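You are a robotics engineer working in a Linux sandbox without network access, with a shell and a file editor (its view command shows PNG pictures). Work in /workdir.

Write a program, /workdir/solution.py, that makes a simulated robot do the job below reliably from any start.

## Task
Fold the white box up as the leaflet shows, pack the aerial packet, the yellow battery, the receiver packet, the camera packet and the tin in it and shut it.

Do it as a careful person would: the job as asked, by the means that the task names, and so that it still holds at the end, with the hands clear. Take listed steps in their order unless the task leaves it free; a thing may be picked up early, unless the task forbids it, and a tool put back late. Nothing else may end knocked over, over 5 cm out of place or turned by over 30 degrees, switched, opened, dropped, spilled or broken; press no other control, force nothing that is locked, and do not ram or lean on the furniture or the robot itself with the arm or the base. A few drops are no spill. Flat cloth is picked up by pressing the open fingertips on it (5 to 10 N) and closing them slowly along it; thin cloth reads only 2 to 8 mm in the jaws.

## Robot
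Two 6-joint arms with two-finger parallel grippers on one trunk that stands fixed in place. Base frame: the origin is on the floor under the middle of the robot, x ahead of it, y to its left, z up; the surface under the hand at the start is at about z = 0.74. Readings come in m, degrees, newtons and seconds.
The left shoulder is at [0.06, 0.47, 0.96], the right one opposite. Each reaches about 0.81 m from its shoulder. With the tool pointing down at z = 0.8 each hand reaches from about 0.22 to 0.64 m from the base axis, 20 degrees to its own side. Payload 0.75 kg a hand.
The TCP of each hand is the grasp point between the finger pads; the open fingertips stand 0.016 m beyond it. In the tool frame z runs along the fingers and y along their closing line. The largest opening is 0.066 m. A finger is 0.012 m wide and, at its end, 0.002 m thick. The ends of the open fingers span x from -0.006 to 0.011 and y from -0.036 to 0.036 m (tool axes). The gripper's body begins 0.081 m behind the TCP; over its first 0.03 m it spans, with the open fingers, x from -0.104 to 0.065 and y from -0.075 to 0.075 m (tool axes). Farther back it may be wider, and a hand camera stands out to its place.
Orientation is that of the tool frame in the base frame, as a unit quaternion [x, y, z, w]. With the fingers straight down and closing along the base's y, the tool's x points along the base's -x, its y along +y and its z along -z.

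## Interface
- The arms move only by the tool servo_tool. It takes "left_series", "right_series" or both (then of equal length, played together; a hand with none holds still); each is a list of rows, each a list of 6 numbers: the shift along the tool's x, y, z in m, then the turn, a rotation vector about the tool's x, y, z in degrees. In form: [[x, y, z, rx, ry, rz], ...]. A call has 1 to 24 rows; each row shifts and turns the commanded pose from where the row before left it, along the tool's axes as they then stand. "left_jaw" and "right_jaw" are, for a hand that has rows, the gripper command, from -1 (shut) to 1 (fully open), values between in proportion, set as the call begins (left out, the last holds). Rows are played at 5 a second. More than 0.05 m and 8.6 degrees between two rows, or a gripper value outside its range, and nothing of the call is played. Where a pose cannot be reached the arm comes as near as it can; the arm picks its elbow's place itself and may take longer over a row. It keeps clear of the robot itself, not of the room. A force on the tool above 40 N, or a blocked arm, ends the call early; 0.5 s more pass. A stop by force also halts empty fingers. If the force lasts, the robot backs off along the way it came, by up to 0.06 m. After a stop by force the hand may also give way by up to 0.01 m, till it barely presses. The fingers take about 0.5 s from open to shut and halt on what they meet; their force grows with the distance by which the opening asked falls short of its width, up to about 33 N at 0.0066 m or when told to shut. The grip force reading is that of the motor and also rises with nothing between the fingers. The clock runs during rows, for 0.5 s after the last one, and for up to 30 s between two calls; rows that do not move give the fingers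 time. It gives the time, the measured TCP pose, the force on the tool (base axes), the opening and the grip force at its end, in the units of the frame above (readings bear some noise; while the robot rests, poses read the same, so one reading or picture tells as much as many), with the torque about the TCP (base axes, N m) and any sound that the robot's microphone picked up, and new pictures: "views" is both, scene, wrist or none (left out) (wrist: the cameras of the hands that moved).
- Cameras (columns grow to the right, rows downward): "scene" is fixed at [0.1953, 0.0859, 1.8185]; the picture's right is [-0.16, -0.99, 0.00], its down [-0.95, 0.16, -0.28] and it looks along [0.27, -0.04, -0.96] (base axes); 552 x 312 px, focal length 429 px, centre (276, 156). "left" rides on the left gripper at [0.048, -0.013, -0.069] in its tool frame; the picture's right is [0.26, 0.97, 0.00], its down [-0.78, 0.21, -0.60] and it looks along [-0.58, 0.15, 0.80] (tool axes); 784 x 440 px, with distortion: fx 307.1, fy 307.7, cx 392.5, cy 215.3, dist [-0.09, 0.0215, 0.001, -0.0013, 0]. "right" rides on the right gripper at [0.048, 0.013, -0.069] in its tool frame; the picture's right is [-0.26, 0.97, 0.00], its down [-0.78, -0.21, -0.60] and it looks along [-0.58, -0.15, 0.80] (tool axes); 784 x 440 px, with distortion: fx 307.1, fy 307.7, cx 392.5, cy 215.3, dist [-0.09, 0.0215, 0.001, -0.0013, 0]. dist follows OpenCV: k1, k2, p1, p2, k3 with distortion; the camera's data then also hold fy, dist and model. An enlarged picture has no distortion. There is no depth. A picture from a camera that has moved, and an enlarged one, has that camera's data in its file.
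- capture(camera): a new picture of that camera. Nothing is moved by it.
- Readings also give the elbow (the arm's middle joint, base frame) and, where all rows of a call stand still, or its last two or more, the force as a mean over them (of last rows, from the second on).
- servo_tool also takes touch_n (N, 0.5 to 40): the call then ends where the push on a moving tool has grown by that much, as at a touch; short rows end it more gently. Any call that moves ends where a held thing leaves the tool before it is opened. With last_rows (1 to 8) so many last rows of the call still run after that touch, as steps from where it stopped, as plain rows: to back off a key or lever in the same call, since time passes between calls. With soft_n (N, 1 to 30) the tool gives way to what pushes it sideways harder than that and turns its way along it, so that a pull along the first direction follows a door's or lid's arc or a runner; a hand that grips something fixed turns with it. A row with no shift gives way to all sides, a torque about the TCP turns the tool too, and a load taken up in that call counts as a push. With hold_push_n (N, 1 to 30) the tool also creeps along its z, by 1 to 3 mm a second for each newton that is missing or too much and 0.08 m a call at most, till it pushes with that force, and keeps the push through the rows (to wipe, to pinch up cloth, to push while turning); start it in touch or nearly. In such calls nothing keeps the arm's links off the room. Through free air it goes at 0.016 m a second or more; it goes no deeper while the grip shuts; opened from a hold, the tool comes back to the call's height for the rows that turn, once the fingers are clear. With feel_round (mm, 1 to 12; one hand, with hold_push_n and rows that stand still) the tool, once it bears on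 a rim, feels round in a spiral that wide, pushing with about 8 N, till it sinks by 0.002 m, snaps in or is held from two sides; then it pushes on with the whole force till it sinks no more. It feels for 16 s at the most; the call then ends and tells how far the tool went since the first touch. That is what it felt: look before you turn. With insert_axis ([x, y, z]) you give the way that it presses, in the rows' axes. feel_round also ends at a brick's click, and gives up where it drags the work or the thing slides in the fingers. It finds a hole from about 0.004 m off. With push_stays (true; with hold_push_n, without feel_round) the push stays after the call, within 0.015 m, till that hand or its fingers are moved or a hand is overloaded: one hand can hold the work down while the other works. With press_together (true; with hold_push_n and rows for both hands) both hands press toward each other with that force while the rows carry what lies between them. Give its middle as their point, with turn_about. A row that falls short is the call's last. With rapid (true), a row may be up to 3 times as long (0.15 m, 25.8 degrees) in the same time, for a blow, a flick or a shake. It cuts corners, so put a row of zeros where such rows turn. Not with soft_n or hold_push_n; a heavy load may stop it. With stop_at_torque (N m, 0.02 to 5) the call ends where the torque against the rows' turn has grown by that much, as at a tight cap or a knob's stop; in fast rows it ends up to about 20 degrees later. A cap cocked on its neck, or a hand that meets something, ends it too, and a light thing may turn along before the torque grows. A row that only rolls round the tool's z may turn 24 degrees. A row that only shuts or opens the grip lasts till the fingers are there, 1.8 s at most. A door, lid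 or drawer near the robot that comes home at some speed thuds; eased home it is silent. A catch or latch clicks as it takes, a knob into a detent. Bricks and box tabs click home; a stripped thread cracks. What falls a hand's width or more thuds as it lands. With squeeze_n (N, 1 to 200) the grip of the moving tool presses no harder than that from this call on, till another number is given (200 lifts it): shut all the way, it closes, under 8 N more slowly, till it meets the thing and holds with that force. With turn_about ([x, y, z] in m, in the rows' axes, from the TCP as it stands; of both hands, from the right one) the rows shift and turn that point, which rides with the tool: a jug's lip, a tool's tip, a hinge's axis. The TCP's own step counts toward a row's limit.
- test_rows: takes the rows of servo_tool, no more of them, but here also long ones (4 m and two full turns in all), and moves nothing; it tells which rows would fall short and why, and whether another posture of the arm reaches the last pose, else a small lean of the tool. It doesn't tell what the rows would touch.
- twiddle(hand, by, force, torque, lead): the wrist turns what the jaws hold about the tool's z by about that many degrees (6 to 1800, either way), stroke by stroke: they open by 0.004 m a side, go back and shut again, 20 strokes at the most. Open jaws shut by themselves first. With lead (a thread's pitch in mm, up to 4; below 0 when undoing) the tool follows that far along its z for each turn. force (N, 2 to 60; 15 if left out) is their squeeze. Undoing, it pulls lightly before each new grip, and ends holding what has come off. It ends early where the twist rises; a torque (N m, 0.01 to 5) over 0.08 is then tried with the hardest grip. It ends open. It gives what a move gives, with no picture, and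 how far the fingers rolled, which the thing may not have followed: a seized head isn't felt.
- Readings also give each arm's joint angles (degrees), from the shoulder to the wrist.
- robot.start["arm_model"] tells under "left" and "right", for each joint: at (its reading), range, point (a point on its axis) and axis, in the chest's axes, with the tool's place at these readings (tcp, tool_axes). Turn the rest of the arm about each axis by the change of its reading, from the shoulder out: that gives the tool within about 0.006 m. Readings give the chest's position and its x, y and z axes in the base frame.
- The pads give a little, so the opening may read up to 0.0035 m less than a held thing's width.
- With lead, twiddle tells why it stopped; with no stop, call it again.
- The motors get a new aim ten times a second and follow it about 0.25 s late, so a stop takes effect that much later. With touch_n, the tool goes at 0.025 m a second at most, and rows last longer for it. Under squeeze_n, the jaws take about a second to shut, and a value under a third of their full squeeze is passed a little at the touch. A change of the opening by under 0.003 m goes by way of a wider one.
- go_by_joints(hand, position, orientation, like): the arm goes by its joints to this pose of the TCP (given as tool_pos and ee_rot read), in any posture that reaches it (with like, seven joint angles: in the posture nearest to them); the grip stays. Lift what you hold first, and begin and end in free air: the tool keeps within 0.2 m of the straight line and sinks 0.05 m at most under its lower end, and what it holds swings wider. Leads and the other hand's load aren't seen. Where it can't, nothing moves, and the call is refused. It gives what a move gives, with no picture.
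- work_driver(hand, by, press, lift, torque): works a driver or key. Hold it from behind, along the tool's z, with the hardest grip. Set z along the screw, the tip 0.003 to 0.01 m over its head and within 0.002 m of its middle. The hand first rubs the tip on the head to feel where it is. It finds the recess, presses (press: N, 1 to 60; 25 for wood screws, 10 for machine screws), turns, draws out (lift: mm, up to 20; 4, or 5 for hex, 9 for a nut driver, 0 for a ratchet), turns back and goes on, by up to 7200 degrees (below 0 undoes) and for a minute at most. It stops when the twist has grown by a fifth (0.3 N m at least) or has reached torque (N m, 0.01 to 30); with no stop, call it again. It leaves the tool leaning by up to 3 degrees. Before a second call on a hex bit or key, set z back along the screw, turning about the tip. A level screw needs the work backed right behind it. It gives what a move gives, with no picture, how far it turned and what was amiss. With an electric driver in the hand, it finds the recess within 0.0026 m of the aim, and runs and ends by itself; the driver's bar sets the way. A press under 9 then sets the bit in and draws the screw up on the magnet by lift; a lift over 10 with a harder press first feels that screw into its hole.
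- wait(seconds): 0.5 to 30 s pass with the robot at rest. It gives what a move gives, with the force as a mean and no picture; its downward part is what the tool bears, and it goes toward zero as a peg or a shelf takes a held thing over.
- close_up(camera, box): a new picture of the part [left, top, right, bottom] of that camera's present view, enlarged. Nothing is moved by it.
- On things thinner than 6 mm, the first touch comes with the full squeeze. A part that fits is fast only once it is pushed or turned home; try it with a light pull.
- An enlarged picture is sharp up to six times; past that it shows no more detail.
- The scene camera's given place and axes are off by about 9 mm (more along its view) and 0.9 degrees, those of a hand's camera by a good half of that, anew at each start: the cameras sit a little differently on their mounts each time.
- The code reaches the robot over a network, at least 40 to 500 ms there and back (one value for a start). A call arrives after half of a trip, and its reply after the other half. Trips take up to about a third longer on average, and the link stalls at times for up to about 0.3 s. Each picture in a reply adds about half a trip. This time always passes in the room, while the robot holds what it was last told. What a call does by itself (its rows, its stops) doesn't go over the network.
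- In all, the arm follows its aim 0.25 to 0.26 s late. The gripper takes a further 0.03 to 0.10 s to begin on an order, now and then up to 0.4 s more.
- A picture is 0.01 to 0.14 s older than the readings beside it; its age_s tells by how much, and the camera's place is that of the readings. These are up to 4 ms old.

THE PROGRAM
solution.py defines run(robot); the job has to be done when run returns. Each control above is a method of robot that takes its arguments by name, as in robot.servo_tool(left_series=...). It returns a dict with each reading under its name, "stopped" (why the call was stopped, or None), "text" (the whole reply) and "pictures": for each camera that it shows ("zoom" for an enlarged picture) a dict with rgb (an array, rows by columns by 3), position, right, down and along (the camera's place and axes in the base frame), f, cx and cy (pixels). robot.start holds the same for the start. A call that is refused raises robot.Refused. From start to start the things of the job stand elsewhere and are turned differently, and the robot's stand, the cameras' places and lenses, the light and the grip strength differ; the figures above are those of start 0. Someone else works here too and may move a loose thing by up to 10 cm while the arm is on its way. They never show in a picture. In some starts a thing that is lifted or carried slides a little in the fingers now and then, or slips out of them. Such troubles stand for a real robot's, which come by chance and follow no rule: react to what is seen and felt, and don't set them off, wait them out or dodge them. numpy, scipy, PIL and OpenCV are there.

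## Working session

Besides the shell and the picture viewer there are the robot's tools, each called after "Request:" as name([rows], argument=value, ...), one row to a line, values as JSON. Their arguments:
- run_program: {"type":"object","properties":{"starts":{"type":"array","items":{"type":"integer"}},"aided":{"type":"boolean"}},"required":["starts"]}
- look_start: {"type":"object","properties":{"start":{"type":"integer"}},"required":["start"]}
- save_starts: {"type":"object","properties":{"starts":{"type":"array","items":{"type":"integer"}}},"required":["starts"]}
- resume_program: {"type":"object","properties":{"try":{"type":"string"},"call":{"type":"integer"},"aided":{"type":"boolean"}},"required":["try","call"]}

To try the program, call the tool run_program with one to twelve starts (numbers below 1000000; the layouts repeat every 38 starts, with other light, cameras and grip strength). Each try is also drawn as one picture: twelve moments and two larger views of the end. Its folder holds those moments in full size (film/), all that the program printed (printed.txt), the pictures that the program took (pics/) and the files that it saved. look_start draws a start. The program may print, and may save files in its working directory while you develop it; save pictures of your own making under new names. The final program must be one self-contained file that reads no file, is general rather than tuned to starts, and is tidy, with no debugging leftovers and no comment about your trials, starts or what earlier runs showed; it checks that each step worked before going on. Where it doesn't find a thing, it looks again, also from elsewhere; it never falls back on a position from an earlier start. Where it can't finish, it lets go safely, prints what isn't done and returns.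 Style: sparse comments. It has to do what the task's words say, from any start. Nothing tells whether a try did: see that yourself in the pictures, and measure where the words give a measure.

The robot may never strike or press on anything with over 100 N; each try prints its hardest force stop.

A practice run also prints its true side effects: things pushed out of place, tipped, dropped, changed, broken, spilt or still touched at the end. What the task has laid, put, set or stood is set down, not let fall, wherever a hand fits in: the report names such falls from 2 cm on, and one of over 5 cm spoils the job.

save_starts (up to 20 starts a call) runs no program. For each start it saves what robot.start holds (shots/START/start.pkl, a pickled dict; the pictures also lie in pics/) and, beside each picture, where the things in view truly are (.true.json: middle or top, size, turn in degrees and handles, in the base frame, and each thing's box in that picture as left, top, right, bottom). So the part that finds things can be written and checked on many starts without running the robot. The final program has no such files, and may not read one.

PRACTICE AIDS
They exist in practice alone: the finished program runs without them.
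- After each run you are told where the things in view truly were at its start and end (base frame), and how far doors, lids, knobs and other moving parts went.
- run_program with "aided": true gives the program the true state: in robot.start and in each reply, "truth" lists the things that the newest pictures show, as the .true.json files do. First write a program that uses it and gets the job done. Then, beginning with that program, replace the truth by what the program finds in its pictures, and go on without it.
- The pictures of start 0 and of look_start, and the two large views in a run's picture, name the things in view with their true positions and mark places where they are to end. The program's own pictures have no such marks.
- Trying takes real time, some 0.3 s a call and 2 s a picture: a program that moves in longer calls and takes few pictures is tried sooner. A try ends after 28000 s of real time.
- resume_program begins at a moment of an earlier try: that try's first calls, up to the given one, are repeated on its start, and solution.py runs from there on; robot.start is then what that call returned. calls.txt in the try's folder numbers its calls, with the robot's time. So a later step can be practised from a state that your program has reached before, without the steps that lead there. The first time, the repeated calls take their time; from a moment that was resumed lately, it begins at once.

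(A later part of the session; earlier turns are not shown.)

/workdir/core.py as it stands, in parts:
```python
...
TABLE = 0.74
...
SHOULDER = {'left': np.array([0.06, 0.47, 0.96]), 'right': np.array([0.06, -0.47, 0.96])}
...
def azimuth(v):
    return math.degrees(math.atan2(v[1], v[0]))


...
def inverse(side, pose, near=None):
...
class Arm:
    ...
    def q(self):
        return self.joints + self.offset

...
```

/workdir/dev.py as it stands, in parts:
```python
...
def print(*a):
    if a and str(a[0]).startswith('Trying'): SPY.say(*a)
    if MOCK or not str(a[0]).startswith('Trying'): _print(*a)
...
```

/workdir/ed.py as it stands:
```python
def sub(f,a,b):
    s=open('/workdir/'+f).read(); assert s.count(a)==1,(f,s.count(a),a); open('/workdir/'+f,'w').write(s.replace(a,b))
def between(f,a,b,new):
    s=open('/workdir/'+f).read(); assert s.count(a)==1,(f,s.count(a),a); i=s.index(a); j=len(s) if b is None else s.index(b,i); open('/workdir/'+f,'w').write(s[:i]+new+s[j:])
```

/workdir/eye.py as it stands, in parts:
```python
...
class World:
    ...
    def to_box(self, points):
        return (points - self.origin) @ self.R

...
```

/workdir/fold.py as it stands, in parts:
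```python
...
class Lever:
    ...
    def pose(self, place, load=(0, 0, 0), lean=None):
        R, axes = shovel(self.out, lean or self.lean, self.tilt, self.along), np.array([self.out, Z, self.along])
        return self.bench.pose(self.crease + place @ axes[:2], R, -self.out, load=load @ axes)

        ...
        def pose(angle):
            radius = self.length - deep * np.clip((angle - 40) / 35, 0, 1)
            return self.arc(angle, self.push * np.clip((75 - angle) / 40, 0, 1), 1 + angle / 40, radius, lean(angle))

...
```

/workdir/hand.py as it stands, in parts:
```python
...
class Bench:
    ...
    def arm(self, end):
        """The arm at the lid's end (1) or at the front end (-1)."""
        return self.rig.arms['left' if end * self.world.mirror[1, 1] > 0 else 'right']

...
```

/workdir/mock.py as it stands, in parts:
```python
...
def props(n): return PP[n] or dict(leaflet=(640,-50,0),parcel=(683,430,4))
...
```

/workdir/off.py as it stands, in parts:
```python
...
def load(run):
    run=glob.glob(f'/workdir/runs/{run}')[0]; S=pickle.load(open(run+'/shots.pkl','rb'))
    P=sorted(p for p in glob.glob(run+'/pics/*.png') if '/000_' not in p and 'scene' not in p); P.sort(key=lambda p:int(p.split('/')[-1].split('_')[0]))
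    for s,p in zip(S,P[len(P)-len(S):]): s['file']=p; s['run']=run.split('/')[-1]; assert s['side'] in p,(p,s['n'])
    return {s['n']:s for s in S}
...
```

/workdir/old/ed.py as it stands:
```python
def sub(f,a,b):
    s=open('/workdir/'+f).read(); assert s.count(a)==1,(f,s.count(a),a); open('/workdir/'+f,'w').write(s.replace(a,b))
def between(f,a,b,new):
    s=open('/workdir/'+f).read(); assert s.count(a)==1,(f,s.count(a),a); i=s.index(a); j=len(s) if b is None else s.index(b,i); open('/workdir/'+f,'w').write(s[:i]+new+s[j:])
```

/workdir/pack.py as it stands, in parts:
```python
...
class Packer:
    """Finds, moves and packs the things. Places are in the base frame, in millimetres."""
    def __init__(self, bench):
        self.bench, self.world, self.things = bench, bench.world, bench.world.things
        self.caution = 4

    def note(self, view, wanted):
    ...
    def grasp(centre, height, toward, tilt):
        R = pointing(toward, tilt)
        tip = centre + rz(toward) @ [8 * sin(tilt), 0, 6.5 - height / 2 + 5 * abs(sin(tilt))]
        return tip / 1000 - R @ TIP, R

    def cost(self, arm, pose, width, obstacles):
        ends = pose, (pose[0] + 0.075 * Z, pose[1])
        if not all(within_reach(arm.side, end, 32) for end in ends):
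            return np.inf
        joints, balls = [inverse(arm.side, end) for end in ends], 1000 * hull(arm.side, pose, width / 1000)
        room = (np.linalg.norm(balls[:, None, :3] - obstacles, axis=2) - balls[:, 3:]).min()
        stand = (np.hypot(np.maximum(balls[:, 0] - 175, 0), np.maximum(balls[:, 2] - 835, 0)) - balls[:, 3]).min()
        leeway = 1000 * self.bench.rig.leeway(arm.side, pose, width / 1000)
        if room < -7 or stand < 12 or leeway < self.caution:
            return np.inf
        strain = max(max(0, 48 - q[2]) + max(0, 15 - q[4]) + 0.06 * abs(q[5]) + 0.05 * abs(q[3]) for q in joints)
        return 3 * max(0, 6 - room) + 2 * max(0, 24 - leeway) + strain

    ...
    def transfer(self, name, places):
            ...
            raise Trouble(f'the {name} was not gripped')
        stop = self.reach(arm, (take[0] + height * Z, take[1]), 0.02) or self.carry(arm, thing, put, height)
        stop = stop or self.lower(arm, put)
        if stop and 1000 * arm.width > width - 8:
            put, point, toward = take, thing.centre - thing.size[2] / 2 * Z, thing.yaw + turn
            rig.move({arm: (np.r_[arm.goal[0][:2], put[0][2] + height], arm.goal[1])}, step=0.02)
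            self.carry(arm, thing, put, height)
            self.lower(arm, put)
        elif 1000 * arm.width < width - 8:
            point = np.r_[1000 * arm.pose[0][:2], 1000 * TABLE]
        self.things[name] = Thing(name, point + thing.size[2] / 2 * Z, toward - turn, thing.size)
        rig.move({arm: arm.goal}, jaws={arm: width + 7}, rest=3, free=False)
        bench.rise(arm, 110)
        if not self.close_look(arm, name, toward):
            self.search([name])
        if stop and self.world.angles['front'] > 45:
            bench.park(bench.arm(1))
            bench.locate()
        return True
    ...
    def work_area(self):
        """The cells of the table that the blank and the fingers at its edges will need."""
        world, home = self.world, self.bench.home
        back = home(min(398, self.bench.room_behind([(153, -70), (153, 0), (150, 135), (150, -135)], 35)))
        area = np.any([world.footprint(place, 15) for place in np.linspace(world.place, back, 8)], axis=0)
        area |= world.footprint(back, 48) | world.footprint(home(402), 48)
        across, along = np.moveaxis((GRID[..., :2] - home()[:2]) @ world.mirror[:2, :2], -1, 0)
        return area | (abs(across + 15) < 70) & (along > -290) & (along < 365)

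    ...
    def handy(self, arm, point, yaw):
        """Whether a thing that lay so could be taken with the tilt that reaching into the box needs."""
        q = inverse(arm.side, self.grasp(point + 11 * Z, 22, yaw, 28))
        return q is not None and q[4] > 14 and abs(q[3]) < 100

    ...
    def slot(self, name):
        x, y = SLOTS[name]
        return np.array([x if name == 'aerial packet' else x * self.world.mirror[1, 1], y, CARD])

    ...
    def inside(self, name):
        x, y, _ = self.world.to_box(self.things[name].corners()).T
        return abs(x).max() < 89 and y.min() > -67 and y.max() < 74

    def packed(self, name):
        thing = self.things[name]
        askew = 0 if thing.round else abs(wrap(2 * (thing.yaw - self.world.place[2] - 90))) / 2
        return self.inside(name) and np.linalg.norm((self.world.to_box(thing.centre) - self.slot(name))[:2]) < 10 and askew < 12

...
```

View /workdir/v/a.png

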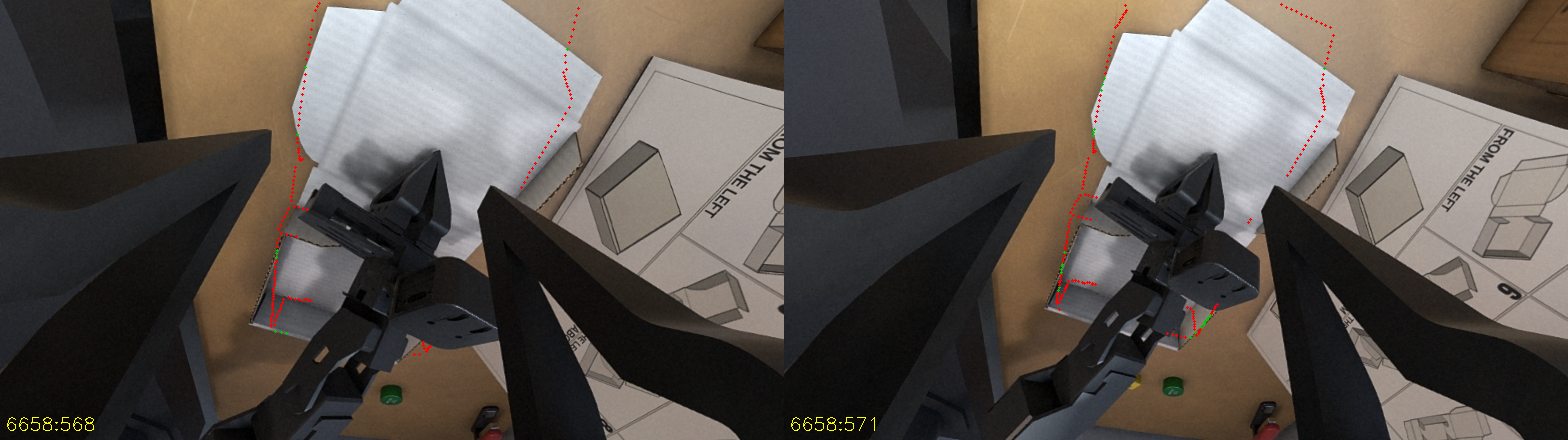

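```bash
cd /workdir && awk '$1>=545 && $1<=567' runs/066_start58/log.txt | cut -c1-150 | sed 's/ front=.* NW/ NW/; s/ FS=.*//' | tail -19; sed -n 60,130p mock.py; python3 - <<'E'
from off import *
for tilt in (16,24,32,40):
  for z in (0,64,75,86):
    p,R=Packer.grasp(np.array([308,448,751.]),22,-11,tilt); print(tilt,z,inverse('left',(p+z/1000*Z,R)))
E
```

```text
 547     l [-109 242 11] w66 F[-2 3 2] raw4 | r [-5 199 6] w0 F[1 5 24] raw24 NS=89 NBE=87
 548     l [-109 239 9] w66 F[-2 4 1] raw4 | r [-5 199 6] w0 F[1 5 25] raw25 NS=89 NBE=87
 549     l [-110 240 6] w66 F[-1 3 7] raw6 | r [-6 199 5] w0 F[1 4 25] raw26 NS=89 NBE=87
 550     l [-104 238 7] w66 F[-15 6 13] raw17 | r [-6 198 6] w0 F[9 9 24] raw27 NS=89 NBE=87
 551     l [-103 239 7] w66 F[-15 4 -0] raw15 | r [-5 198 5] w0 F[6 5 25] raw27 NS=89 NBE=87
 552     l [-104 238 7] w66 F[-6 -2 -3] raw7 | r [-6 198 5] w0 F[4 5 27] raw27 NS=89 NBE=87
 553     l [-103 239 7] w66 F[-11 2 -4] raw12 | r [-5 197 5] w0 F[7 6 26] raw28 NS=89 NBE=87 NW=1
 554     l [-103 239 8] w66 F[-10 -4 -5] raw11 | r [-5 197 5] w0 F[6 5 24] raw25 NS=89 NBE=87 NW=1
 555     l [-103 239 9] w66 F[-8 -2 -5] raw10 | r [-5 197 5] w0 F[5 3 26] raw27 NS=89 NBE=87 NW=4
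 556     l [-103 239 11] w66 F[-11 -1 -5] raw12 | r [-5 197 5] w0 F[7 7 28] raw30 NS=89 NBE=87 NW=7
 557     l [-102 239 13] w66 F[-10 -0 -6] raw12 | r [-4 197 5] w0 F[6 4 25] raw26 NS=89 NBE=87 NW=10
 558     l [-102 239 15] w66 F[-11 -1 -8] raw14 | r [-4 197 5] w0 F[8 5 25] raw27 NS=89 NBE=87 NW=12
 559     l [-102 239 16] w66 F[-12 -1 -7] raw14 | r [-4 197 5] w0 F[6 4 27] raw28 NS=89 NBE=87 NW=15
 560     l [-102 239 17] w66 F[-13 -0 -7] raw15 | r [-5 197 5] w0 F[8 4 26] raw28 NS=89 NBE=87 NW=16
 561     l [-101 239 20] w66 F[-13 -0 -5] raw14 | r [-5 197 5] w0 F[9 5 25] raw28 NS=89 NBE=87 NW=19
 562     l [-100 238 21] w66 F[-14 1 -5] raw15 | r [-5 197 5] w0 F[6 3 23] raw26 NS=89 NBE=87 NW=22
 562 pry near wing (10, 20) True turned 23 push 9 give 3 NS=89 NBE=87 NW=22
 563     l [-58 240 19] w66 F[-26 6 7] raw28 | r [29 176 5] w0 F[16 -6 25] raw31 NS=89 NBE=87 NW=7
 565     l [-95 238 110] w66 F[0 -0 -4] raw4 | r [28 177 5] w0 F[8 -9 26] raw30 NS=89 NBE=87 NW=14
        s.servo=False; a=s.a[hand]; goal=(np.array(position),Rotation.from_quat(orientation).as_matrix())
        for q in np.linspace(a.q,inverse(hand,goal),6)[1:]: a.pose=forward(hand,q); a.q=q; s.chk(hand)
        a.pose=goal; s.t+=2; return s.rep()
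    def wait(s,seconds): s.t+=seconds; return s.rep()
    def capture(s,camera): s.pics+=1; return s.rep()
Arm.lag=lambda s,q,h:np.zeros(6); Arm.STIFFNESS=np.full(6,1e9); Arm.feel=lambda s,p=None:-s.load
Spy.save=lambda s,w:None
def fit(w,view,doubt=None,angles=None,guess=None,skip=()):
    a={**w.angles,**(angles or {})}
    return types.SimpleNamespace(good=True,share=1,count=100,change=np.zeros(21),cover=np.eye(21),angles=a,free=[],spread={k:1 for k in NAMES})
World.fit=fit
def scan(w,view,names,*a,**k):
    f=fit(w,view)
    for k in names[0]:
        if f.angles[k]>45 or k in('inner','rim') and f.angles['front']>45: f.angles[k]={'front':90,'rim':80,'inner':100,'flap':52,'back':88,'lid':92}.get(k,85)
    return f
_scan=World.scan
World.scan=scan
def search(w,view):
    if M.found: return w.place.copy()
    b=M.T['white box']; return np.array([b['centre'][0]*1000,b['centre'][1]*1000,(b['yaw']+90)%180-90])
World.search=search
_fb=Bench.find_box
def fb(b,arm,mirrors=None):
    v=_fb(b,arm,[np.diag([1.,-1 if M.num in(24,30) else 1,1])]); M.found=True; return v
Bench.find_box=fb
def adj(b,v): b.world.mounts[v.side]=given_mount(v.side); b.world.clearest[v.side]=48; b.world.tints[v.side]=0
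Bench.adjust_camera=adj
PP=pickle.load(open('/workdir/cal/props.pkl','rb'))
def props(n): return PP[n] or dict(leaflet=(640,-50,0),parcel=(683,430,4))
World.spot_prop=lambda w,name,views:(Prop(name,props(M.num)[name]),40)
def spot(w,view,wanted=()):
    out={}; pose=w.camera(view)
    for k in SIZES:
        if k in w.things: t=w.things[k]
        elif k in M.T: t=Thing(k,np.array(M.T[k]['centre'])*1000,M.T[k]['yaw'],SIZES[k])
        else: print('no truth for',k); t=Thing(k,(400,450 if k in list(SIZES)[::2][:2] or 'cam' in k else -450,751),0,SIZES[k])
        if view.shows(view.project(t.corners(),pose)).all() and ((t.corners()-pose[0])@pose[1][:,2]>0).all(): out[k]=t
    return out
World.spot_things=spot
Packer.check=lambda s:None
_latch=Roll.latch
Roll.latch=lambda s:_latch(s) or True
if __name__=='__main__':
    os.makedirs('/tmp/mock',exist_ok=True); os.chdir('/tmp/mock')
    for n in [int(a) for a in sys.argv[1:] if a.isdigit()]:
        M=Mock(n); M.found=False; buf=io.StringIO(); t0=time.time()
        with contextlib.redirect_stdout(sys.stdout if '-v' in sys.argv else buf): dev.run(M)
        print(n,'calls',M.n,'time',round(M.t),'pictures',M.pics,f'cpu {time.time()-t0:.0f}',[l[:150] for l in buf.getvalue().split('\n') if 'FAILED' in l or 'again' in l or 'no truth' in l][:4],'transfers',buf.getvalue().count('transfer'))
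16 0 [  3.4  10.3 153.7  86.8   2.1 -94.1]
16 64 [  3.4  -7.1 151.9   6.3  19.5 -13.2]
16 75 [  3.4  -9.7 151.2   5.4  22.8 -12.3]
16 86 [  3.4 -12.1 150.4   4.8  26.  -11.6]
24 0 [   2.2   11.3  159.   165.5   14.5 -174.1]
24 64 [  2.2  -9.4 157.6  23.9   8.8 -31.8]
24 75 [  2.2 -12.5 156.9  16.9  12.4 -24.6]
24 86 [  2.2 -15.3 156.1  13.1  15.9 -20.7]
32 0 [   0.6   15.3  163.6  169.3   30.9 -179.6]
32 64 [   0.6   -9.8  163.1  131.6    7.4 -140.7]
32 75 [   0.6  -13.5  162.5   95.1    5.5 -104. ]
32 86 [  0.6 -17.1 161.7  55.3   6.7 -64. ]
40 0 [ -1.5  23.3 167.1 169.6  50.2 177.1]
40 64 [  -1.5   -6.9  168.2  158.3   22.  -169.4]
40 75 [  -1.5  -11.8  167.7  152.    17.2 -162.7]
40 86 [  -1.5  -16.4  167.1  141.3   12.8 -151.6]
```

```bash
cd /workdir && python3 - <<'E'
from ed import *
sub('pack.py',"        return area | (abs(across + 15) < 70) & (along > -290) & (along < 365)",
"        return area | (abs(across + 15) < 70) & (along > -290) & (along < 365) | (abs(across) < 48) & (abs(along) < 362)")
sub('pack.py',"        if room < -7 or stand < 12 or leeway < self.caution:","        if room < -7 or stand < 12 or leeway < self.caution or any(q[4] < 8 or abs(q[3]) > 85 for q in joints):")
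sub('pack.py',"return q is not None and q[4] > 14 and abs(q[3]) < 100","return q is not None and q[4] > 14 and abs(q[3]) < 80")
sub('pack.py',"        self.caution = 4\n","        self.caution, self.fallen = 4, set()\n")
sub('pack.py','''        elif 1000 * arm.width < width - 8:
            point = np.r_[1000 * arm.pose[0][:2], 1000 * TABLE]
''','''        self.fallen.discard(name)
        if 1000 * arm.width < width - 8:
            point = np.r_[1000 * arm.pose[0][:2], 1000 * TABLE]
            self.fallen.add(name)
''')
sub('pack.py',"        return self.inside(name) and np.linalg.norm((self.world.to_box(thing.centre) - self.slot(name))[:2]) < 10 and askew < 12",
"""        off = np.linalg.norm((self.world.to_box(thing.centre) - self.slot(name))[:2])
        return self.inside(name) and off < 10 and askew < 12 and name not in self.fallen""")
E
sed -n 1,58p mock.py; (OMP_NUM_THREADS=1 python3 mock.py $(seq 0 18) > /tmp/m1.txt 2>&1 & OMP_NUM_THREADS=1 python3 mock.py $(seq 19 37) > /tmp/m2.txt 2>&1; wait); cat /tmp/m1.txt /tmp/m2.txt | cut -c1-220
```

```text
"""dry run on a kinematic stand-in, vision bypassed: python3 mock.py START... [-v]"""
import types,sys,json,io,contextlib
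import dev
from dev import *
dev.MOCK=True; CFG.update(stop=None,first=None,true_angles=False)
class Refused(Exception): pass
LEAF={26:525}
def layout(n):
    T={}
    for c in ('left','right','scene'): T.update({t['name']:t for t in json.load(open(f'/workdir/shots/{n}/pics/000_{c}.true.json'))['things']})
    T.update(json.load(open('/workdir/extra.json')).get(str(n),{}))
    return T
class Mock:
    Refused=Refused
    def __init__(s,n):
        s.start=pickle.load(open(f'/workdir/shots/{n}/start.pkl','rb')); s.T=layout(n); s.num=n; s.seen=set()
        s.a={h:types.SimpleNamespace(pose=Arm(h,s.start).pose,q=Arm(h,s.start).q,width=0.066) for h in SIGN}; s.t=0; s.n=0; s.pics=0
    def rep(s):
        r=dict(s.start); s.n+=1; r['t']=s.t; r['stopped']=None; r['text']='t:'
        for h,a in s.a.items():
            r[h+'_tool_pos']=list(a.pose[0]); r[h+'_ee_rot']=list(Rotation.from_matrix(a.pose[1]).as_quat()); r[h+'_joint angles']=list(np.insert(a.q,2,0)); r[h+'_width']=a.width
        return r
    def chk(s,h):
        a=s.a[h]; q=inverse(h,a.pose,a.q); w=[]
        if q is None: w.append('unreachable')
        else:
            if (q<LIMITS[:,0]+2).any() or (q>LIMITS[:,1]-2).any(): w.append(f'limit {I(q)}')
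            if abs(q-a.q).max()>35 and s.servo: w.append(f'singular {I(q)}')
            if q[2]<31: w.append(f'stretched {q[2]:.0f}')
            a.q=q
        B={k:hull(k,x.pose,x.width) for k,x in s.a.items()}; c=clearance(B['left'],B['right'])
        if c<0.008: w.append(f'hands {c*1000:.0f}')
        b=B[h][:8]
        if (b[:,2]-b[:,3]).min()<TABLE+0.003: w.append('table')
        bb=B[h]; d=np.hypot(np.maximum(bb[:,0]-0.175,0),np.maximum(bb[:,2]-0.835,0))-bb[:,3]
        if d.min()<0.006: w.append(f'platform {d.min()*1000:.0f}')
        for k,p in props(s.num).items():
            d=(Prop(k,p).distance(1000*bb[:,:3])-1000*bb[:,3]).min()
            if d<12: w.append(f'{k} {d:.0f}')
        if not w: return
        where=[f'{f.name}:{f.lineno}' for f in traceback.extract_stack() if f.filename.split('/')[-1] in('fold.py','pack.py','hand.py') and f.name not in('move','press','go','<lambda>')][-3:]
        key=(tuple(where),h,tuple(x.split()[0] for x in w))
        if key not in s.seen: sys.stderr.write(f'  {s.num}: call {s.n} {h} {w} {where}\n')
        s.seen.add(key)
    def servo_tool(s,**k):
        s.servo=True; n=0
        for i in range(24):
            for h,a in s.a.items():
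                rows=k.get(h+'_series') or []
                if h+'_jaw' in k:
                    a.width=0.033*(k[h+'_jaw']+1)
                    f=[f for f,_ in traceback.walk_stack(None) if f.f_code.co_name=='transfer' and 'width' in f.f_locals] if a.width<0.001 and i==0 else []
                    if f: a.width=f[0].f_locals['width']/1000; k.pop(h+'_jaw')
                if i<len(rows):
                    n=i+1; r=np.array(rows[i]); assert np.linalg.norm(r[:3])<=0.05 and np.linalg.norm(r[3:])<=8.6
                    a.pose=(a.pose[0]+a.pose[1]@r[:3],a.pose[1]@rexp(np.radians(r[3:]))); s.chk(h)
        s.t+=.8+.2*n
        return s.rep()
  1: call 188 right ['platform 6'] ['fold_side:142', 'fold:113', 'meet:52']
  1: call 190 right ['platform 5'] ['fold_side:142', 'fold:113', 'meet:58']
  8: call 596 left ['parcel 12'] ['transfer:143', 'lower:112', 'reach:103']
  8: call 599 left ['parcel 6'] ['pack_one:255', 'transfer:143', 'lower:117']
  8: call 602 left ['parcel 6'] ['attempt:138', 'pack_one:255', 'transfer:143']
  8: call 603 left ['parcel 6'] ['pack_one:255', 'transfer:147', 'reach:103']
  12: call 539 left ['parcel 7'] ['attempt:138', 'pack_one:255', 'transfer:141']
  12: call 540 left ['parcel 6'] ['attempt:138', 'pack_one:255', 'transfer:142']
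  12: call 541 left ['parcel 6'] ['transfer:143', 'lower:112', 'reach:103']
  12: call 544 left ['parcel 6'] ['pack_one:255', 'transfer:143', 'lower:117']
  12: call 547 left ['parcel 7'] ['attempt:138', 'pack_one:255', 'transfer:143']
  12: call 548 left ['parcel 7'] ['pack_one:255', 'transfer:147', 'reach:103']
  12: call 549 left ['parcel 12'] ['pack_one:255', 'transfer:147', 'carry:98']
0 calls 712 time 1061 pictures 55 cpu 8 [] transfers 7
1 calls 785 time 1168 pictures 60 cpu 9 [] transfers 8
2 calls 690 time 1026 pictures 55 cpu 8 ['no truth for yellow battery', 'no truth for yellow battery'] transfers 6
3 calls 661 time 988 pictures 52 cpu 7 [] transfers 5
4 calls 724 time 1080 pictures 57 cpu 8 [] transfers 7
5 calls 747 time 1106 pictures 59 cpu 11 [] transfers 9
6 calls 689 time 1030 pictures 53 cpu 7 [] transfers 6
7 calls 744 time 1105 pictures 58 cpu 8 [] transfers 9
8 calls 745 time 1113 pictures 58 cpu 8 [] transfers 7
9 calls 656 time 986 pictures 51 cpu 6 [] transfers 5
10 calls 697 time 1044 pictures 54 cpu 8 [] transfers 8
11 calls 723 time 1077 pictures 57 cpu 8 [] transfers 7
12 calls 744 time 1103 pictures 58 cpu 8 [] transfers 8
13 calls 721 time 1070 pictures 57 cpu 8 [] transfers 7
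14 calls 686 time 1026 pictures 53 cpu 8 [] transfers 6
15 calls 758 time 1122 pictures 61 cpu 9 [] transfers 9
16 calls 688 time 1028 pictures 54 cpu 8 [] transfers 6
17 calls 771 time 1141 pictures 60 cpu 10 [] transfers 9
18 calls 743 time 1100 pictures 58 cpu 10 [] transfers 8
  26: call 561 left ['parcel 10'] ['fold_wing:307', 'fold:106', 'hover:44']
  26: call 564 left ['parcel 11'] ['fold_wing:307', 'fold:113', 'meet:49']
  26: call 565 left ['parcel 11'] ['fold_wing:307', 'fold:113', 'meet:52']
  26: call 568 left ['parcel 11'] ['fold_wing:307', 'fold:113', 'meet:58']
  26: call 576 left ['parcel 7'] ['fold_wing:307', 'fold:117', 'leave:80']
  28: call 483 left ['parcel 12'] ['attempt:138', 'pack_one:255', 'transfer:141']
  32: call 187 right ['platform 5'] ['fold_side:142', 'fold:113', 'meet:52']
  32: call 188 right ['platform 5'] ['fold_side:142', 'fold:113', 'meet:58']
  32: call 458 left ['parcel 7'] ['fold_wing:307', 'fold:106', 'hover:44']
  32: call 461 left ['parcel 7'] ['fold_wing:307', 'fold:113', 'meet:49']
  32: call 462 left ['parcel 7'] ['fold_wing:307', 'fold:113', 'meet:52']
  32: call 465 left ['parcel 7'] ['fold_wing:307', 'fold:113', 'meet:58']
  32: call 473 left ['parcel 3'] ['fold_wing:307', 'fold:117', 'leave:80']
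19 calls 743 time 1099 pictures 58 cpu 9 [] transfers 8
20 calls 757 time 1126 pictures 59 cpu 9 [] transfers 8
21 calls 659 time 994 pictures 51 cpu 8 [] transfers 5
22 calls 737 time 1095 pictures 57 cpu 8 [] transfers 8
23 calls 689 time 1028 pictures 54 cpu 7 [] transfers 6
24 calls 185 time 251 pictures 27 cpu 5 ['no truth for tin', 'no truth for tin', 'Trying again: the camera packet cannot be reached', 'Trying again: the camera packet cannot be reached'] transfers 14
25 calls 717 time 1066 pictures 56 cpu 9 [] transfers 7
26 calls 893 time 1327 pictures 70 cpu 10 [] transfers 9
27 calls 746 time 1107 pictures 59 cpu 8 [] transfers 8
28 calls 689 time 1029 pictures 53 cpu 7 [] transfers 6
29 calls 777 time 1156 pictures 61 cpu 8 ['no truth for receiver packet'] transfers 8
30 calls 162 time 213 pictures 28 cpu 4 ['Trying again: the receiver packet cannot be reached', 'Trying again: the receiver packet cannot be reached', 'Trying again: the receiver packet cannot be reached', 'Trying again:
31 calls 771 time 1139 pictures 60 cpu 8 [] transfers 10
32 calls 789 time 1181 pictures 61 cpu 8 [] transfers 7
33 calls 757 time 1125 pictures 59 cpu 10 [] transfers 9
34 calls 721 time 1077 pictures 56 cpu 9 [] transfers 7
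35 calls 746 time 1103 pictures 58 cpu 11 [] transfers 8
36 calls 714 time 1063 pictures 56 cpu 9 [] transfers 7
37 calls 743 time 1103 pictures 58 cpu 10 [] transfers 8
```

```bash
cd /workdir && python3 - <<'E'
from off import *
PP=pickle.load(open('/workdir/cal/props.pkl','rb')); print(PP[24],PP[30])
arm=types.SimpleNamespace(side='left'); P=Packer.__new__(Packer)
for y in range(560,240,-20):
    row=''
    for x in range(300,580,20):
        p=np.array([x,y,740.]); b=azimuth(p/1000-SHOULDER['left']); row+=' '+''.join('o' if P.handy(arm,p,b+d) else '.' for d in (-35,0,35))
    print(y,row)
print('   ',''.join(f' {x}' for x in range(300,580,20)))
E
python3 mock.py 24 30 -v 2>&1 | grep -v "^  *[0-9]* shot" | cut -c1-150 | head -40; grep things /tmp/mock/log.txt | head -5
```

```text
{'leaflet': array([ 668., -108.,   -9.]), 'parcel': array([686., 422.,   5.])} {'leaflet': array([ 624., -108.,    2.]), 'parcel': array([630., 428.,   4.])}
560  ... ... ... ... ... ... o.o o.o o.o o.o o.o o.o o.o o.o
540  ... ... ... ... ... ... o.o o.o o.o o.o o.o o.o o.o o.o
520  ... ... ... ... ... ... ... o.o o.o o.o o.o o.o o.o o.o
500  ... ... ... ... ... ... ... o.o o.o o.o o.o o.o o.o o.o
480  ... ... ... ... ... ... ... o.o o.o o.o o.o o.o o.o o.o
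460  ... ... ... ... ... ... ... o.o o.o o.o o.o o.o o.o o.o
440  ... ... ... ... ... ... ... o.o o.o o.o o.o o.o o.o o.o
420  ... ... ... ... ... ... ... o.o o.o o.o o.o o.o o.o o.o
400  ... ... ... ... ... ... o.o o.o o.o o.o o.o o.o o.o o.o
380  ... ... ... ... ... ... o.o o.o o.o o.o o.o o.o o.o o.o
360  ... ... ... ... ... ... o.o o.o o.o o.o o.o o.o o.o o.o
340  ... ... ... ... ... o.o o.o o.o o.o o.o o.o o.o o.o o.o
320  ... ... ... ... ... o.o o.o o.o o.o o.o o.o o.o o.o o.o
300  ... ... ... ... ... o.o o.o o.o o.o o.o o.o o.o o.o ooo
280  ... ... ... ... o.o o.o o.o o.o o.o o.o o.o o.o o.o ooo
260  ... ... ... o.o o.o o.o o.o o.o o.o o.o o.o o.o ooo ooo
     300 320 340 360 380 400 420 440 460 480 500 520 540 560
   0 == find the blank and the things t=0
no truth for tin
no truth for tin
  40 == make room for the folding t=40
  66 transfer receiver packet True [-60 -350 10]
  93 transfer yellow battery True [235 263 10]
  93 transfer camera packet False [39 -278 11]
 102 transfer camera packet False [-11 -279 11]
 111 transfer camera packet False [-61 -280 11]
 120 transfer camera packet False [-111 -281 11]
 129 transfer camera packet False [-161 -282 11]
 138 transfer camera packet False [-211 -283 11]
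 147 transfer camera packet False [-237 -241 11]
 156 transfer camera packet False [-228 -290 11]
 165 transfer camera packet False [-228 -240 11]
 174 transfer camera packet False [-245 -287 11]
Trying again: the camera packet cannot be reached
 178 transfer camera packet False [-245 -287 11]
Trying again: the camera packet cannot be reached
 181 transfer camera packet False [-245 -287 11]
Trying again: the camera packet cannot be reached
 184 FAILED Trouble('no room could be made for the folding') clear:251 < run:145
24 calls 185 time 251 pictures 27 cpu 6 [] transfers 0
   0 == find the blank and the things t=0
  48 == make room for the folding t=50
  74 transfer camera packet True [144 -289 11]
  74 transfer receiver packet False [157 -202 10]
  82 transfer receiver packet False [115 -229 10]
  91 transfer receiver packet False [73 -255 10]
 100 transfer receiver packet False [31 -282 10]
 109 transfer receiver packet False [-11 -309 10]
 118 transfer receiver packet False [-56 -286 10]
 127 transfer receiver packet False [-89 -249 10]
 136 transfer receiver packet False [-50 -280 10]
 145 transfer receiver packet False [-40 -329 10]
Trying again: the receiver packet cannot be reached
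 149 transfer receiver packet False [-40 -329 10]
Trying again: the receiver packet cannot be reached
 152 transfer receiver packet False [-40 -329 10]
Trying again: the receiver packet cannot be reached
   0 == find the blank and the things t=0
  32   things cam [339 300]131
  36   things yel [419 -447]-175 | tin [300 -443]-98
  40   things rec [528 276]31 | cam [339 300]131
  44   things yel [419 -447]-175 | tin [300 -443]-98
```

```bash
cd /workdir && wc -l core.py box.py eye.py hand.py fold.py pack.py main.py && cat pack.py
```

```text
   367 core.py
    52 box.py
   581 eye.py
   349 hand.py
   387 fold.py
   285 pack.py
   104 main.py
  2125 total
from fold import *

# ---------------------------------------------------------------- the things

SLOTS = {'aerial packet': (-7, 0), 'yellow battery': (56, -25), 'receiver packet': (-56, -29), 'camera packet': (-56, 36),
         'tin': (56, 42)}


class Packer:
    """Finds, moves and packs the things. Places are in the base frame, in millimetres."""

    def __init__(self, bench):
        self.bench, self.world, self.things = bench, bench.world, bench.world.things
        self.caution, self.fallen = 4, set()

    def note(self, view, wanted):
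        seen = self.world.spot_things(view, wanted)
        self.things.update(seen)
        return seen

    def search(self, names, least=0):
        """Looks over the table, from more and more places, till these things have shown; returns the pictures."""
        def look(arm, x, y):
            bench.park(bench.other(arm))
            views.append(bench.wide_view(arm, (x, -y * SIGN[arm.side])))
            missing.difference_update(self.note(views[-1], missing))

        bench, missing, views = self.bench, set(names), []
        for place in ((430, 330), (430, 130), (540, 250), (340, 420), (520, 430), (330, 200), (560, 80), (330, 540)):
            side = sum(self.things[name].centre[1] for name in missing if name in self.things)
            for arm in sorted(bench.rig.arms.values(), key=lambda a: SIGN[a.side] * side):
                if missing or len(views) < least:
                    bench.attempt(lambda: look(arm, *place))
        if missing:
            raise Trouble('not found: ' + ', '.join(missing))
        return views

    def close_look(self, arm, name, toward):
        """Whether the thing shows near its place; a second look leans away, as glare may hide it."""
        bench, world = self.bench, self.world
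        for lean, sight in ((0, 21), (22, 15)):
            centre = self.things[name].centre
            outward = np.cross(rz(bench.bearing(arm, centre)) @ X, Z)
            bench.park(bench.other(arm))
            bench.travel(arm, bench.gaze(arm, centre, 200, lambda more: spin(outward, lean + more) @ pointing(toward, 0), sight), OPEN)
            view = bench.shoot(arm)
            if abs(world.to_box(centre)[:2]).max() < 100 and world.angles['front'] > 45 and not bench.track(view):
                bench.locate()
            if name in self.note(view, [name]):
                return True
        return False

    def obstacles(self, name):
        points = [thing.edges() for other, thing in self.things.items() if other != name]
        card = np.vstack([np.linspace(shape, np.roll(shape, 1, 0), 20).reshape(-1, 3) for shape in outlines(self.world.angles).values()])
        return np.vstack(points + [self.world.to_base(card[card[:, 2] > 20])])

    @staticmethod
    def grasp(centre, height, toward, tilt):
        R = pointing(toward, tilt)
        tip = centre + rz(toward) @ [8 * sin(tilt), 0, 6.5 - height / 2 + 5 * abs(sin(tilt))]
        return tip / 1000 - R @ TIP, R

    def cost(self, arm, pose, width, obstacles):
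        ends = pose, (pose[0] + 0.075 * Z, pose[1])
        if not all(within_reach(arm.side, end, 32) for end in ends):
            return np.inf
        joints, balls = [inverse(arm.side, end) for end in ends], 1000 * hull(arm.side, pose, width / 1000)
        room = (np.linalg.norm(balls[:, None, :3] - obstacles, axis=2) - balls[:, 3:]).min()
        stand = (np.hypot(np.maximum(balls[:, 0] - 175, 0), np.maximum(balls[:, 2] - 835, 0)) - balls[:, 3]).min()
        leeway = 1000 * self.bench.rig.leeway(arm.side, pose, width / 1000)
        if room < -7 or stand < 12 or leeway < self.caution or any(q[4] < 8 or abs(q[3]) > 85 for q in joints):
            return np.inf
        strain = max(max(0, 48 - q[2]) + max(0, 15 - q[4]) + 0.06 * abs(q[5]) + 0.05 * abs(q[3]) for q in joints)
        return 3 * max(0, 6 - room) + 2 * max(0, 24 - leeway) + strain

    def plan(self, name, places):
        """The cheapest way to take a thing to one of the places(arm, turn), each a cost, a point and the tool's azimuth."""
        thing, obstacles, best = self.things[name], self.obstacles(name), (np.inf, None)
        turns = range(0, 360, 20) if thing.round else (0, 180) + (90, 270) * int(thing.size[0] < 56)
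        for arm in self.bench.rig.arms.values():
            for turn in turns:
                width = thing.size[1 if turn % 180 == 0 else 0]
                for tilt in (0, 8, 16, 24, 32, 40, 46, -8):
                    take = self.grasp(thing.centre, thing.size[2], thing.yaw + turn, tilt)
                    first, opening = min((self.cost(arm, take, w, obstacles) + 0.4 * (OPEN - w) + 0.3 * abs(tilt), w)
                                         for w in np.minimum(OPEN, width + np.array([40, 22, 12])))
                    for extra, point, toward in places(arm, 0 if thing.round else turn) if first < best[0] else ():
                        if first + extra < best[0]:
                            put = self.grasp(point + thing.size[2] / 2 * Z, thing.size[2], toward, tilt)
                            total = first + extra + self.cost(arm, put, width + 6, obstacles)
                            best = min(best, (total, (arm, turn, take, opening, width, put, point, toward)), key=lambda c: c[0])
        return best[1]

    def carry(self, arm, thing, pose, height):
        rig = self.bench.rig
        way = [drawn_in(arm.side, (np.r_[p[:2], pose[0][2] + height], R)) for p, R in rig.sweep(arm, (pose[0] + height * Z, pose[1]))]
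        return rig.move({arm: rig.skirt(arm, way, thing.size[0] / 2000)}, step=0.03)

    def reach(self, arm, pose, step):
        """A straight move. In a stretched arm the joints' own friction may read as a push, so there a stop is not final."""
        for _ in range(4):
            stop = self.bench.rig.move({arm: pose}, step=step)
            if not stop or 'force' not in stop or arm.joints[2] > 48:
                break
        return stop

    def lower(self, arm, pose):
        """Goes down to a pose or a touch, taking out the arm's error on the way; returns why it was stopped early, or None."""
        rig = self.bench.rig
        for height in (0.026, 0.026, 0.01):
            stop = self.reach(arm, (pose[0] + height * Z, pose[1]), 0.015)
            if stop:
                return stop
        free = arm.feel()[2]
        for height in (0.005, 0.002, 0, 0):
            if rig.move({arm: (pose[0] + height * Z, pose[1])}, step=0.003) or arm.feel()[2] > max(free, 0) + 6:
                break
            if arm.pose[0][2] < pose[0][2] + 0.0015:
                break
        return 'something is in the way' if arm.pose[0][2] > pose[0][2] + 0.009 else None

    def transfer(self, name, places):
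        """Looks at a thing closely, takes it and sets it down at one of the places; False if there is no way to."""
        bench, rig = self.bench, self.bench.rig
        for _ in range(4):
            plan = self.plan(name, places)
            if plan is None:
                return False
            before = self.things[name]
            if not self.close_look(plan[0], name, before.yaw + plan[1]):
                self.search([name])
            elif np.linalg.norm(self.things[name].centre - before.centre) < 30:
                break
        plan = self.plan(name, places)
        if plan is None:
            return False
        arm, turn, take, opening, width, put, point, toward = plan
        thing, height = self.things[name], 0.064 if self.world.angles['front'] > 45 else 0.04
        bench.park(bench.other(arm))
        rig.travel(arm, (take[0] + 0.075 * Z, take[1]))
        bench.move({arm: arm.goal}, jaws={arm: opening}, rest=2)
        stop = self.lower(arm, take) or rig.move({arm: arm.goal}, jaws={arm: 0}, rest=4, free=False)
        if stop or abs(1000 * arm.width - width + 1) > 5:
            self.caution = min(20, self.caution + 4)
            raise Trouble(f'the {name} was not gripped')
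        stop = self.reach(arm, (take[0] + height * Z, take[1]), 0.02) or self.carry(arm, thing, put, height)
        stop = stop or self.lower(arm, put)
        if stop and 1000 * arm.width > width - 8:
            put, point, toward = take, thing.centre - thing.size[2] / 2 * Z, thing.yaw + turn
            rig.move({arm: (np.r_[arm.goal[0][:2], put[0][2] + height], arm.goal[1])}, step=0.02)
            self.carry(arm, thing, put, height)
            self.lower(arm, put)
        self.fallen.discard(name)
        if 1000 * arm.width < width - 8:
            point = np.r_[1000 * arm.pose[0][:2], 1000 * TABLE]
            self.fallen.add(name)
        self.things[name] = Thing(name, point + thing.size[2] / 2 * Z, toward - turn, thing.size)
        rig.move({arm: arm.goal}, jaws={arm: width + 7}, rest=3, free=False)
        bench.rise(arm, 110)
        if not self.close_look(arm, name, toward):
            self.search([name])
        if stop and self.world.angles['front'] > 45:
            bench.park(bench.arm(1))
            bench.locate()
        return True

    def draw_near(self, name):
        """Drags a thing that cannot be gripped toward a shoulder, with a fingertip on its top."""
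        bench = self.bench
        arm = min(bench.rig.arms.values(), key=lambda a: np.linalg.norm(1000 * SHOULDER[a.side] - self.things[name].centre))
        bearing = bench.bearing(arm, self.things[name].centre)
        if not self.close_look(arm, name, bearing):
            return self.search([name])
        thing, obstacles = self.things[name], self.obstacles(name)
        for off, tilt in itertools.product((0, 30, -30, 60, -60, 90, -90), (15, 30, 45, 55)):
            R, shifts = pointing(bearing, tilt), np.linspace(0, -50, 6)[:, None] * (rz(bearing + off) @ X)
            way = [((thing.centre + thing.size[2] / 2 * Z + shift) / 1000 - R @ TIP, R) for shift in shifts]
            swept = np.vstack([thing.edges() + shift for shift in shifts[2:]])
            if np.linalg.norm(swept[:, None] - obstacles, axis=2).min() > 7 and all(self.cost(arm, p, 0, obstacles) < 99 for p in way):
                bench.travel(arm, (way[0][0] + 0.075 * Z, R), 0)
                bench.move({arm: (way[0][0] + 0.008 * Z, R)}, step=0.02)
                bench.press({arm: [(*pose, -7 * Z) for pose in way]})
                thing.centre += shifts[-1]
                return bench.rise(arm, 110)
        raise Trouble(f'the {name} cannot be reached')

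    def work_area(self):
        """The cells of the table that the blank and the fingers at its edges will need."""
        world, home = self.world, self.bench.home
        back = home(min(398, self.bench.room_behind([(153, -70), (153, 0), (150, 135), (150, -135)], 35)))
        area = np.any([world.footprint(place, 15) for place in np.linspace(world.place, back, 8)], axis=0)
        area |= world.footprint(back, 48) | world.footprint(home(402), 48)
        across, along = np.moveaxis((GRID[..., :2] - home()[:2]) @ world.mirror[:2, :2], -1, 0)
        return area | (abs(across + 15) < 70) & (along > -290) & (along < 365) | (abs(across) < 48) & (abs(along) < 362)

    def in_area(self, area, points):
        i, j = np.round((points[:, :2] - GRID[0, 0, :2]) / CELL).astype(int).T
        return area[np.clip(i, 0, area.shape[0] - 1), np.clip(j, 0, area.shape[1] - 1)].any()

    def handy(self, arm, point, yaw):
        """Whether a thing that lay so could be taken with the tilt that reaching into the box needs."""
        q = inverse(arm.side, self.grasp(point + 11 * Z, 22, yaw, 28))
        return q is not None and q[4] > 14 and abs(q[3]) < 80

    def table_places(self, name, area):
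        """Free spots on either side where a thing may lie with its length toward the shoulder."""
        thing, spots = self.things[name], {}
        others = np.vstack([other.edges() for other in self.things.values() if other is not thing])
        for arm in self.bench.rig.arms.values():
            found = []
            for x, y in ((x, y) for x in range(320, 530, 20) for y in range(260, 490, 20)):
                point = np.array([x, -y * SIGN[arm.side], 1000 * TABLE])
                for yaw in self.bench.bearing(arm, point) + np.array([0, -35, 35]):
                    edges = Thing(name, point, yaw, thing.size).edges()
                    room = np.linalg.norm(edges[:, None, :2] - others[:, :2], axis=2).min()
                    on_table = edges[:, 0].min() > 280 and edges[:, 0].max() < 565 and abs(edges[:, 1]).max() < 505
                    room = min([room] + [prop.distance(edges).min() - 20 for prop in self.bench.rig.props])
                    if room > 14 and on_table and not self.in_area(area, edges) and self.handy(arm, point, yaw):
                        found.append((max(0, 45 - room) + 0.03 * np.linalg.norm(point - thing.centre) + 0.05 * max(0, y - 420), point, yaw))
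            spots[arm] = sorted(found, key=lambda c: c[0])[:12]
        return lambda arm, turn: [(cost, point, yaw + turn + flip) for cost, point, yaw in spots[arm] for flip in (0, 180)]

    def slot(self, name):
        x, y = SLOTS[name]
        return np.array([x if name == 'aerial packet' else x * self.world.mirror[1, 1], y, CARD])

    def slot_places(self, name):
        return lambda arm, turn: [(0, self.world.to_base(self.slot(name)), self.world.place[2] + toward)
                                  for toward in (90, -90) if turn % 180 == 0]

    def inside(self, name):
        x, y, _ = self.world.to_box(self.things[name].corners()).T
        return abs(x).max() < 89 and y.min() > -67 and y.max() < 74

    def packed(self, name):
        thing = self.things[name]
        askew = 0 if thing.round else abs(wrap(2 * (thing.yaw - self.world.place[2] - 90))) / 2
        off = np.linalg.norm((self.world.to_box(thing.centre) - self.slot(name))[:2])
        return self.inside(name) and off < 10 and askew < 12 and name not in self.fallen

    def clear(self):
        """Lays aside the things that are in the way of the folding."""
        area = self.work_area()
        wider = cv2.dilate(area.astype(np.uint8), np.ones((5, 5), np.uint8)) > 0
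        for _ in range(14):
            names = [name for name, thing in self.things.items() if self.in_area(area, thing.edges())]
            if not names:
                return
            self.bench.attempt(lambda: any(self.transfer(k, self.table_places(k, wider)) for k in names) or self.draw_near(names[0]))
        raise Trouble('no room could be made for the folding')

    def pack_one(self, name):
        self.bench.station(0, 0, ease=6)
        if not self.transfer(name, self.slot_places(name)):
            if not self.transfer(name, self.table_places(name, self.world.footprint(self.world.place, 45))):
                self.draw_near(name)

    def check(self):
        """Looks into the box, and seeks each thing whose colour is not where it was put."""
        bench, world = self.bench, self.world
        bench.park(bench.arm(1))
        view = bench.top_view(-1, [0, -25, 20], 260)
        bench.track(view)
        masks, pose = view.masks(world.tints[view.side]), world.camera(view)
        for name, thing in list(self.things.items()):
            rim = thing.centre + (thing.edges() - thing.centre) * [0.7, 0.7, 1]
            if view.sample(masks[name], view.project(rim, pose)).mean() < 0.4:
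                arm = bench.arm(1 if self.slot(name)[1] > 0 else -1)
                if not self.close_look(arm, name, world.place[2] + 90 * SIGN[arm.side]):
                    self.search([name])

    def pack(self):
        bench, tries = self.bench, dict.fromkeys(SLOTS, 0)
        bench.insist(lambda: bench.park(*bench.rig.arms.values()))
        bench.insist(lambda: bench.station(0, 0))
        for _ in range(24):
            names = [name for name in SLOTS if not (self.packed(name) or tries[name] > 2 and self.inside(name))]
            if names:
                name = min(names, key=lambda k: (tries[k] > 4, not self.inside(k)))
                tries[name] += 1
                bench.attempt(lambda: self.pack_one(name))
            elif bench.attempt(self.check) and all(map(self.inside, SLOTS)):
                return
        raise Trouble('not all things could be packed')
```

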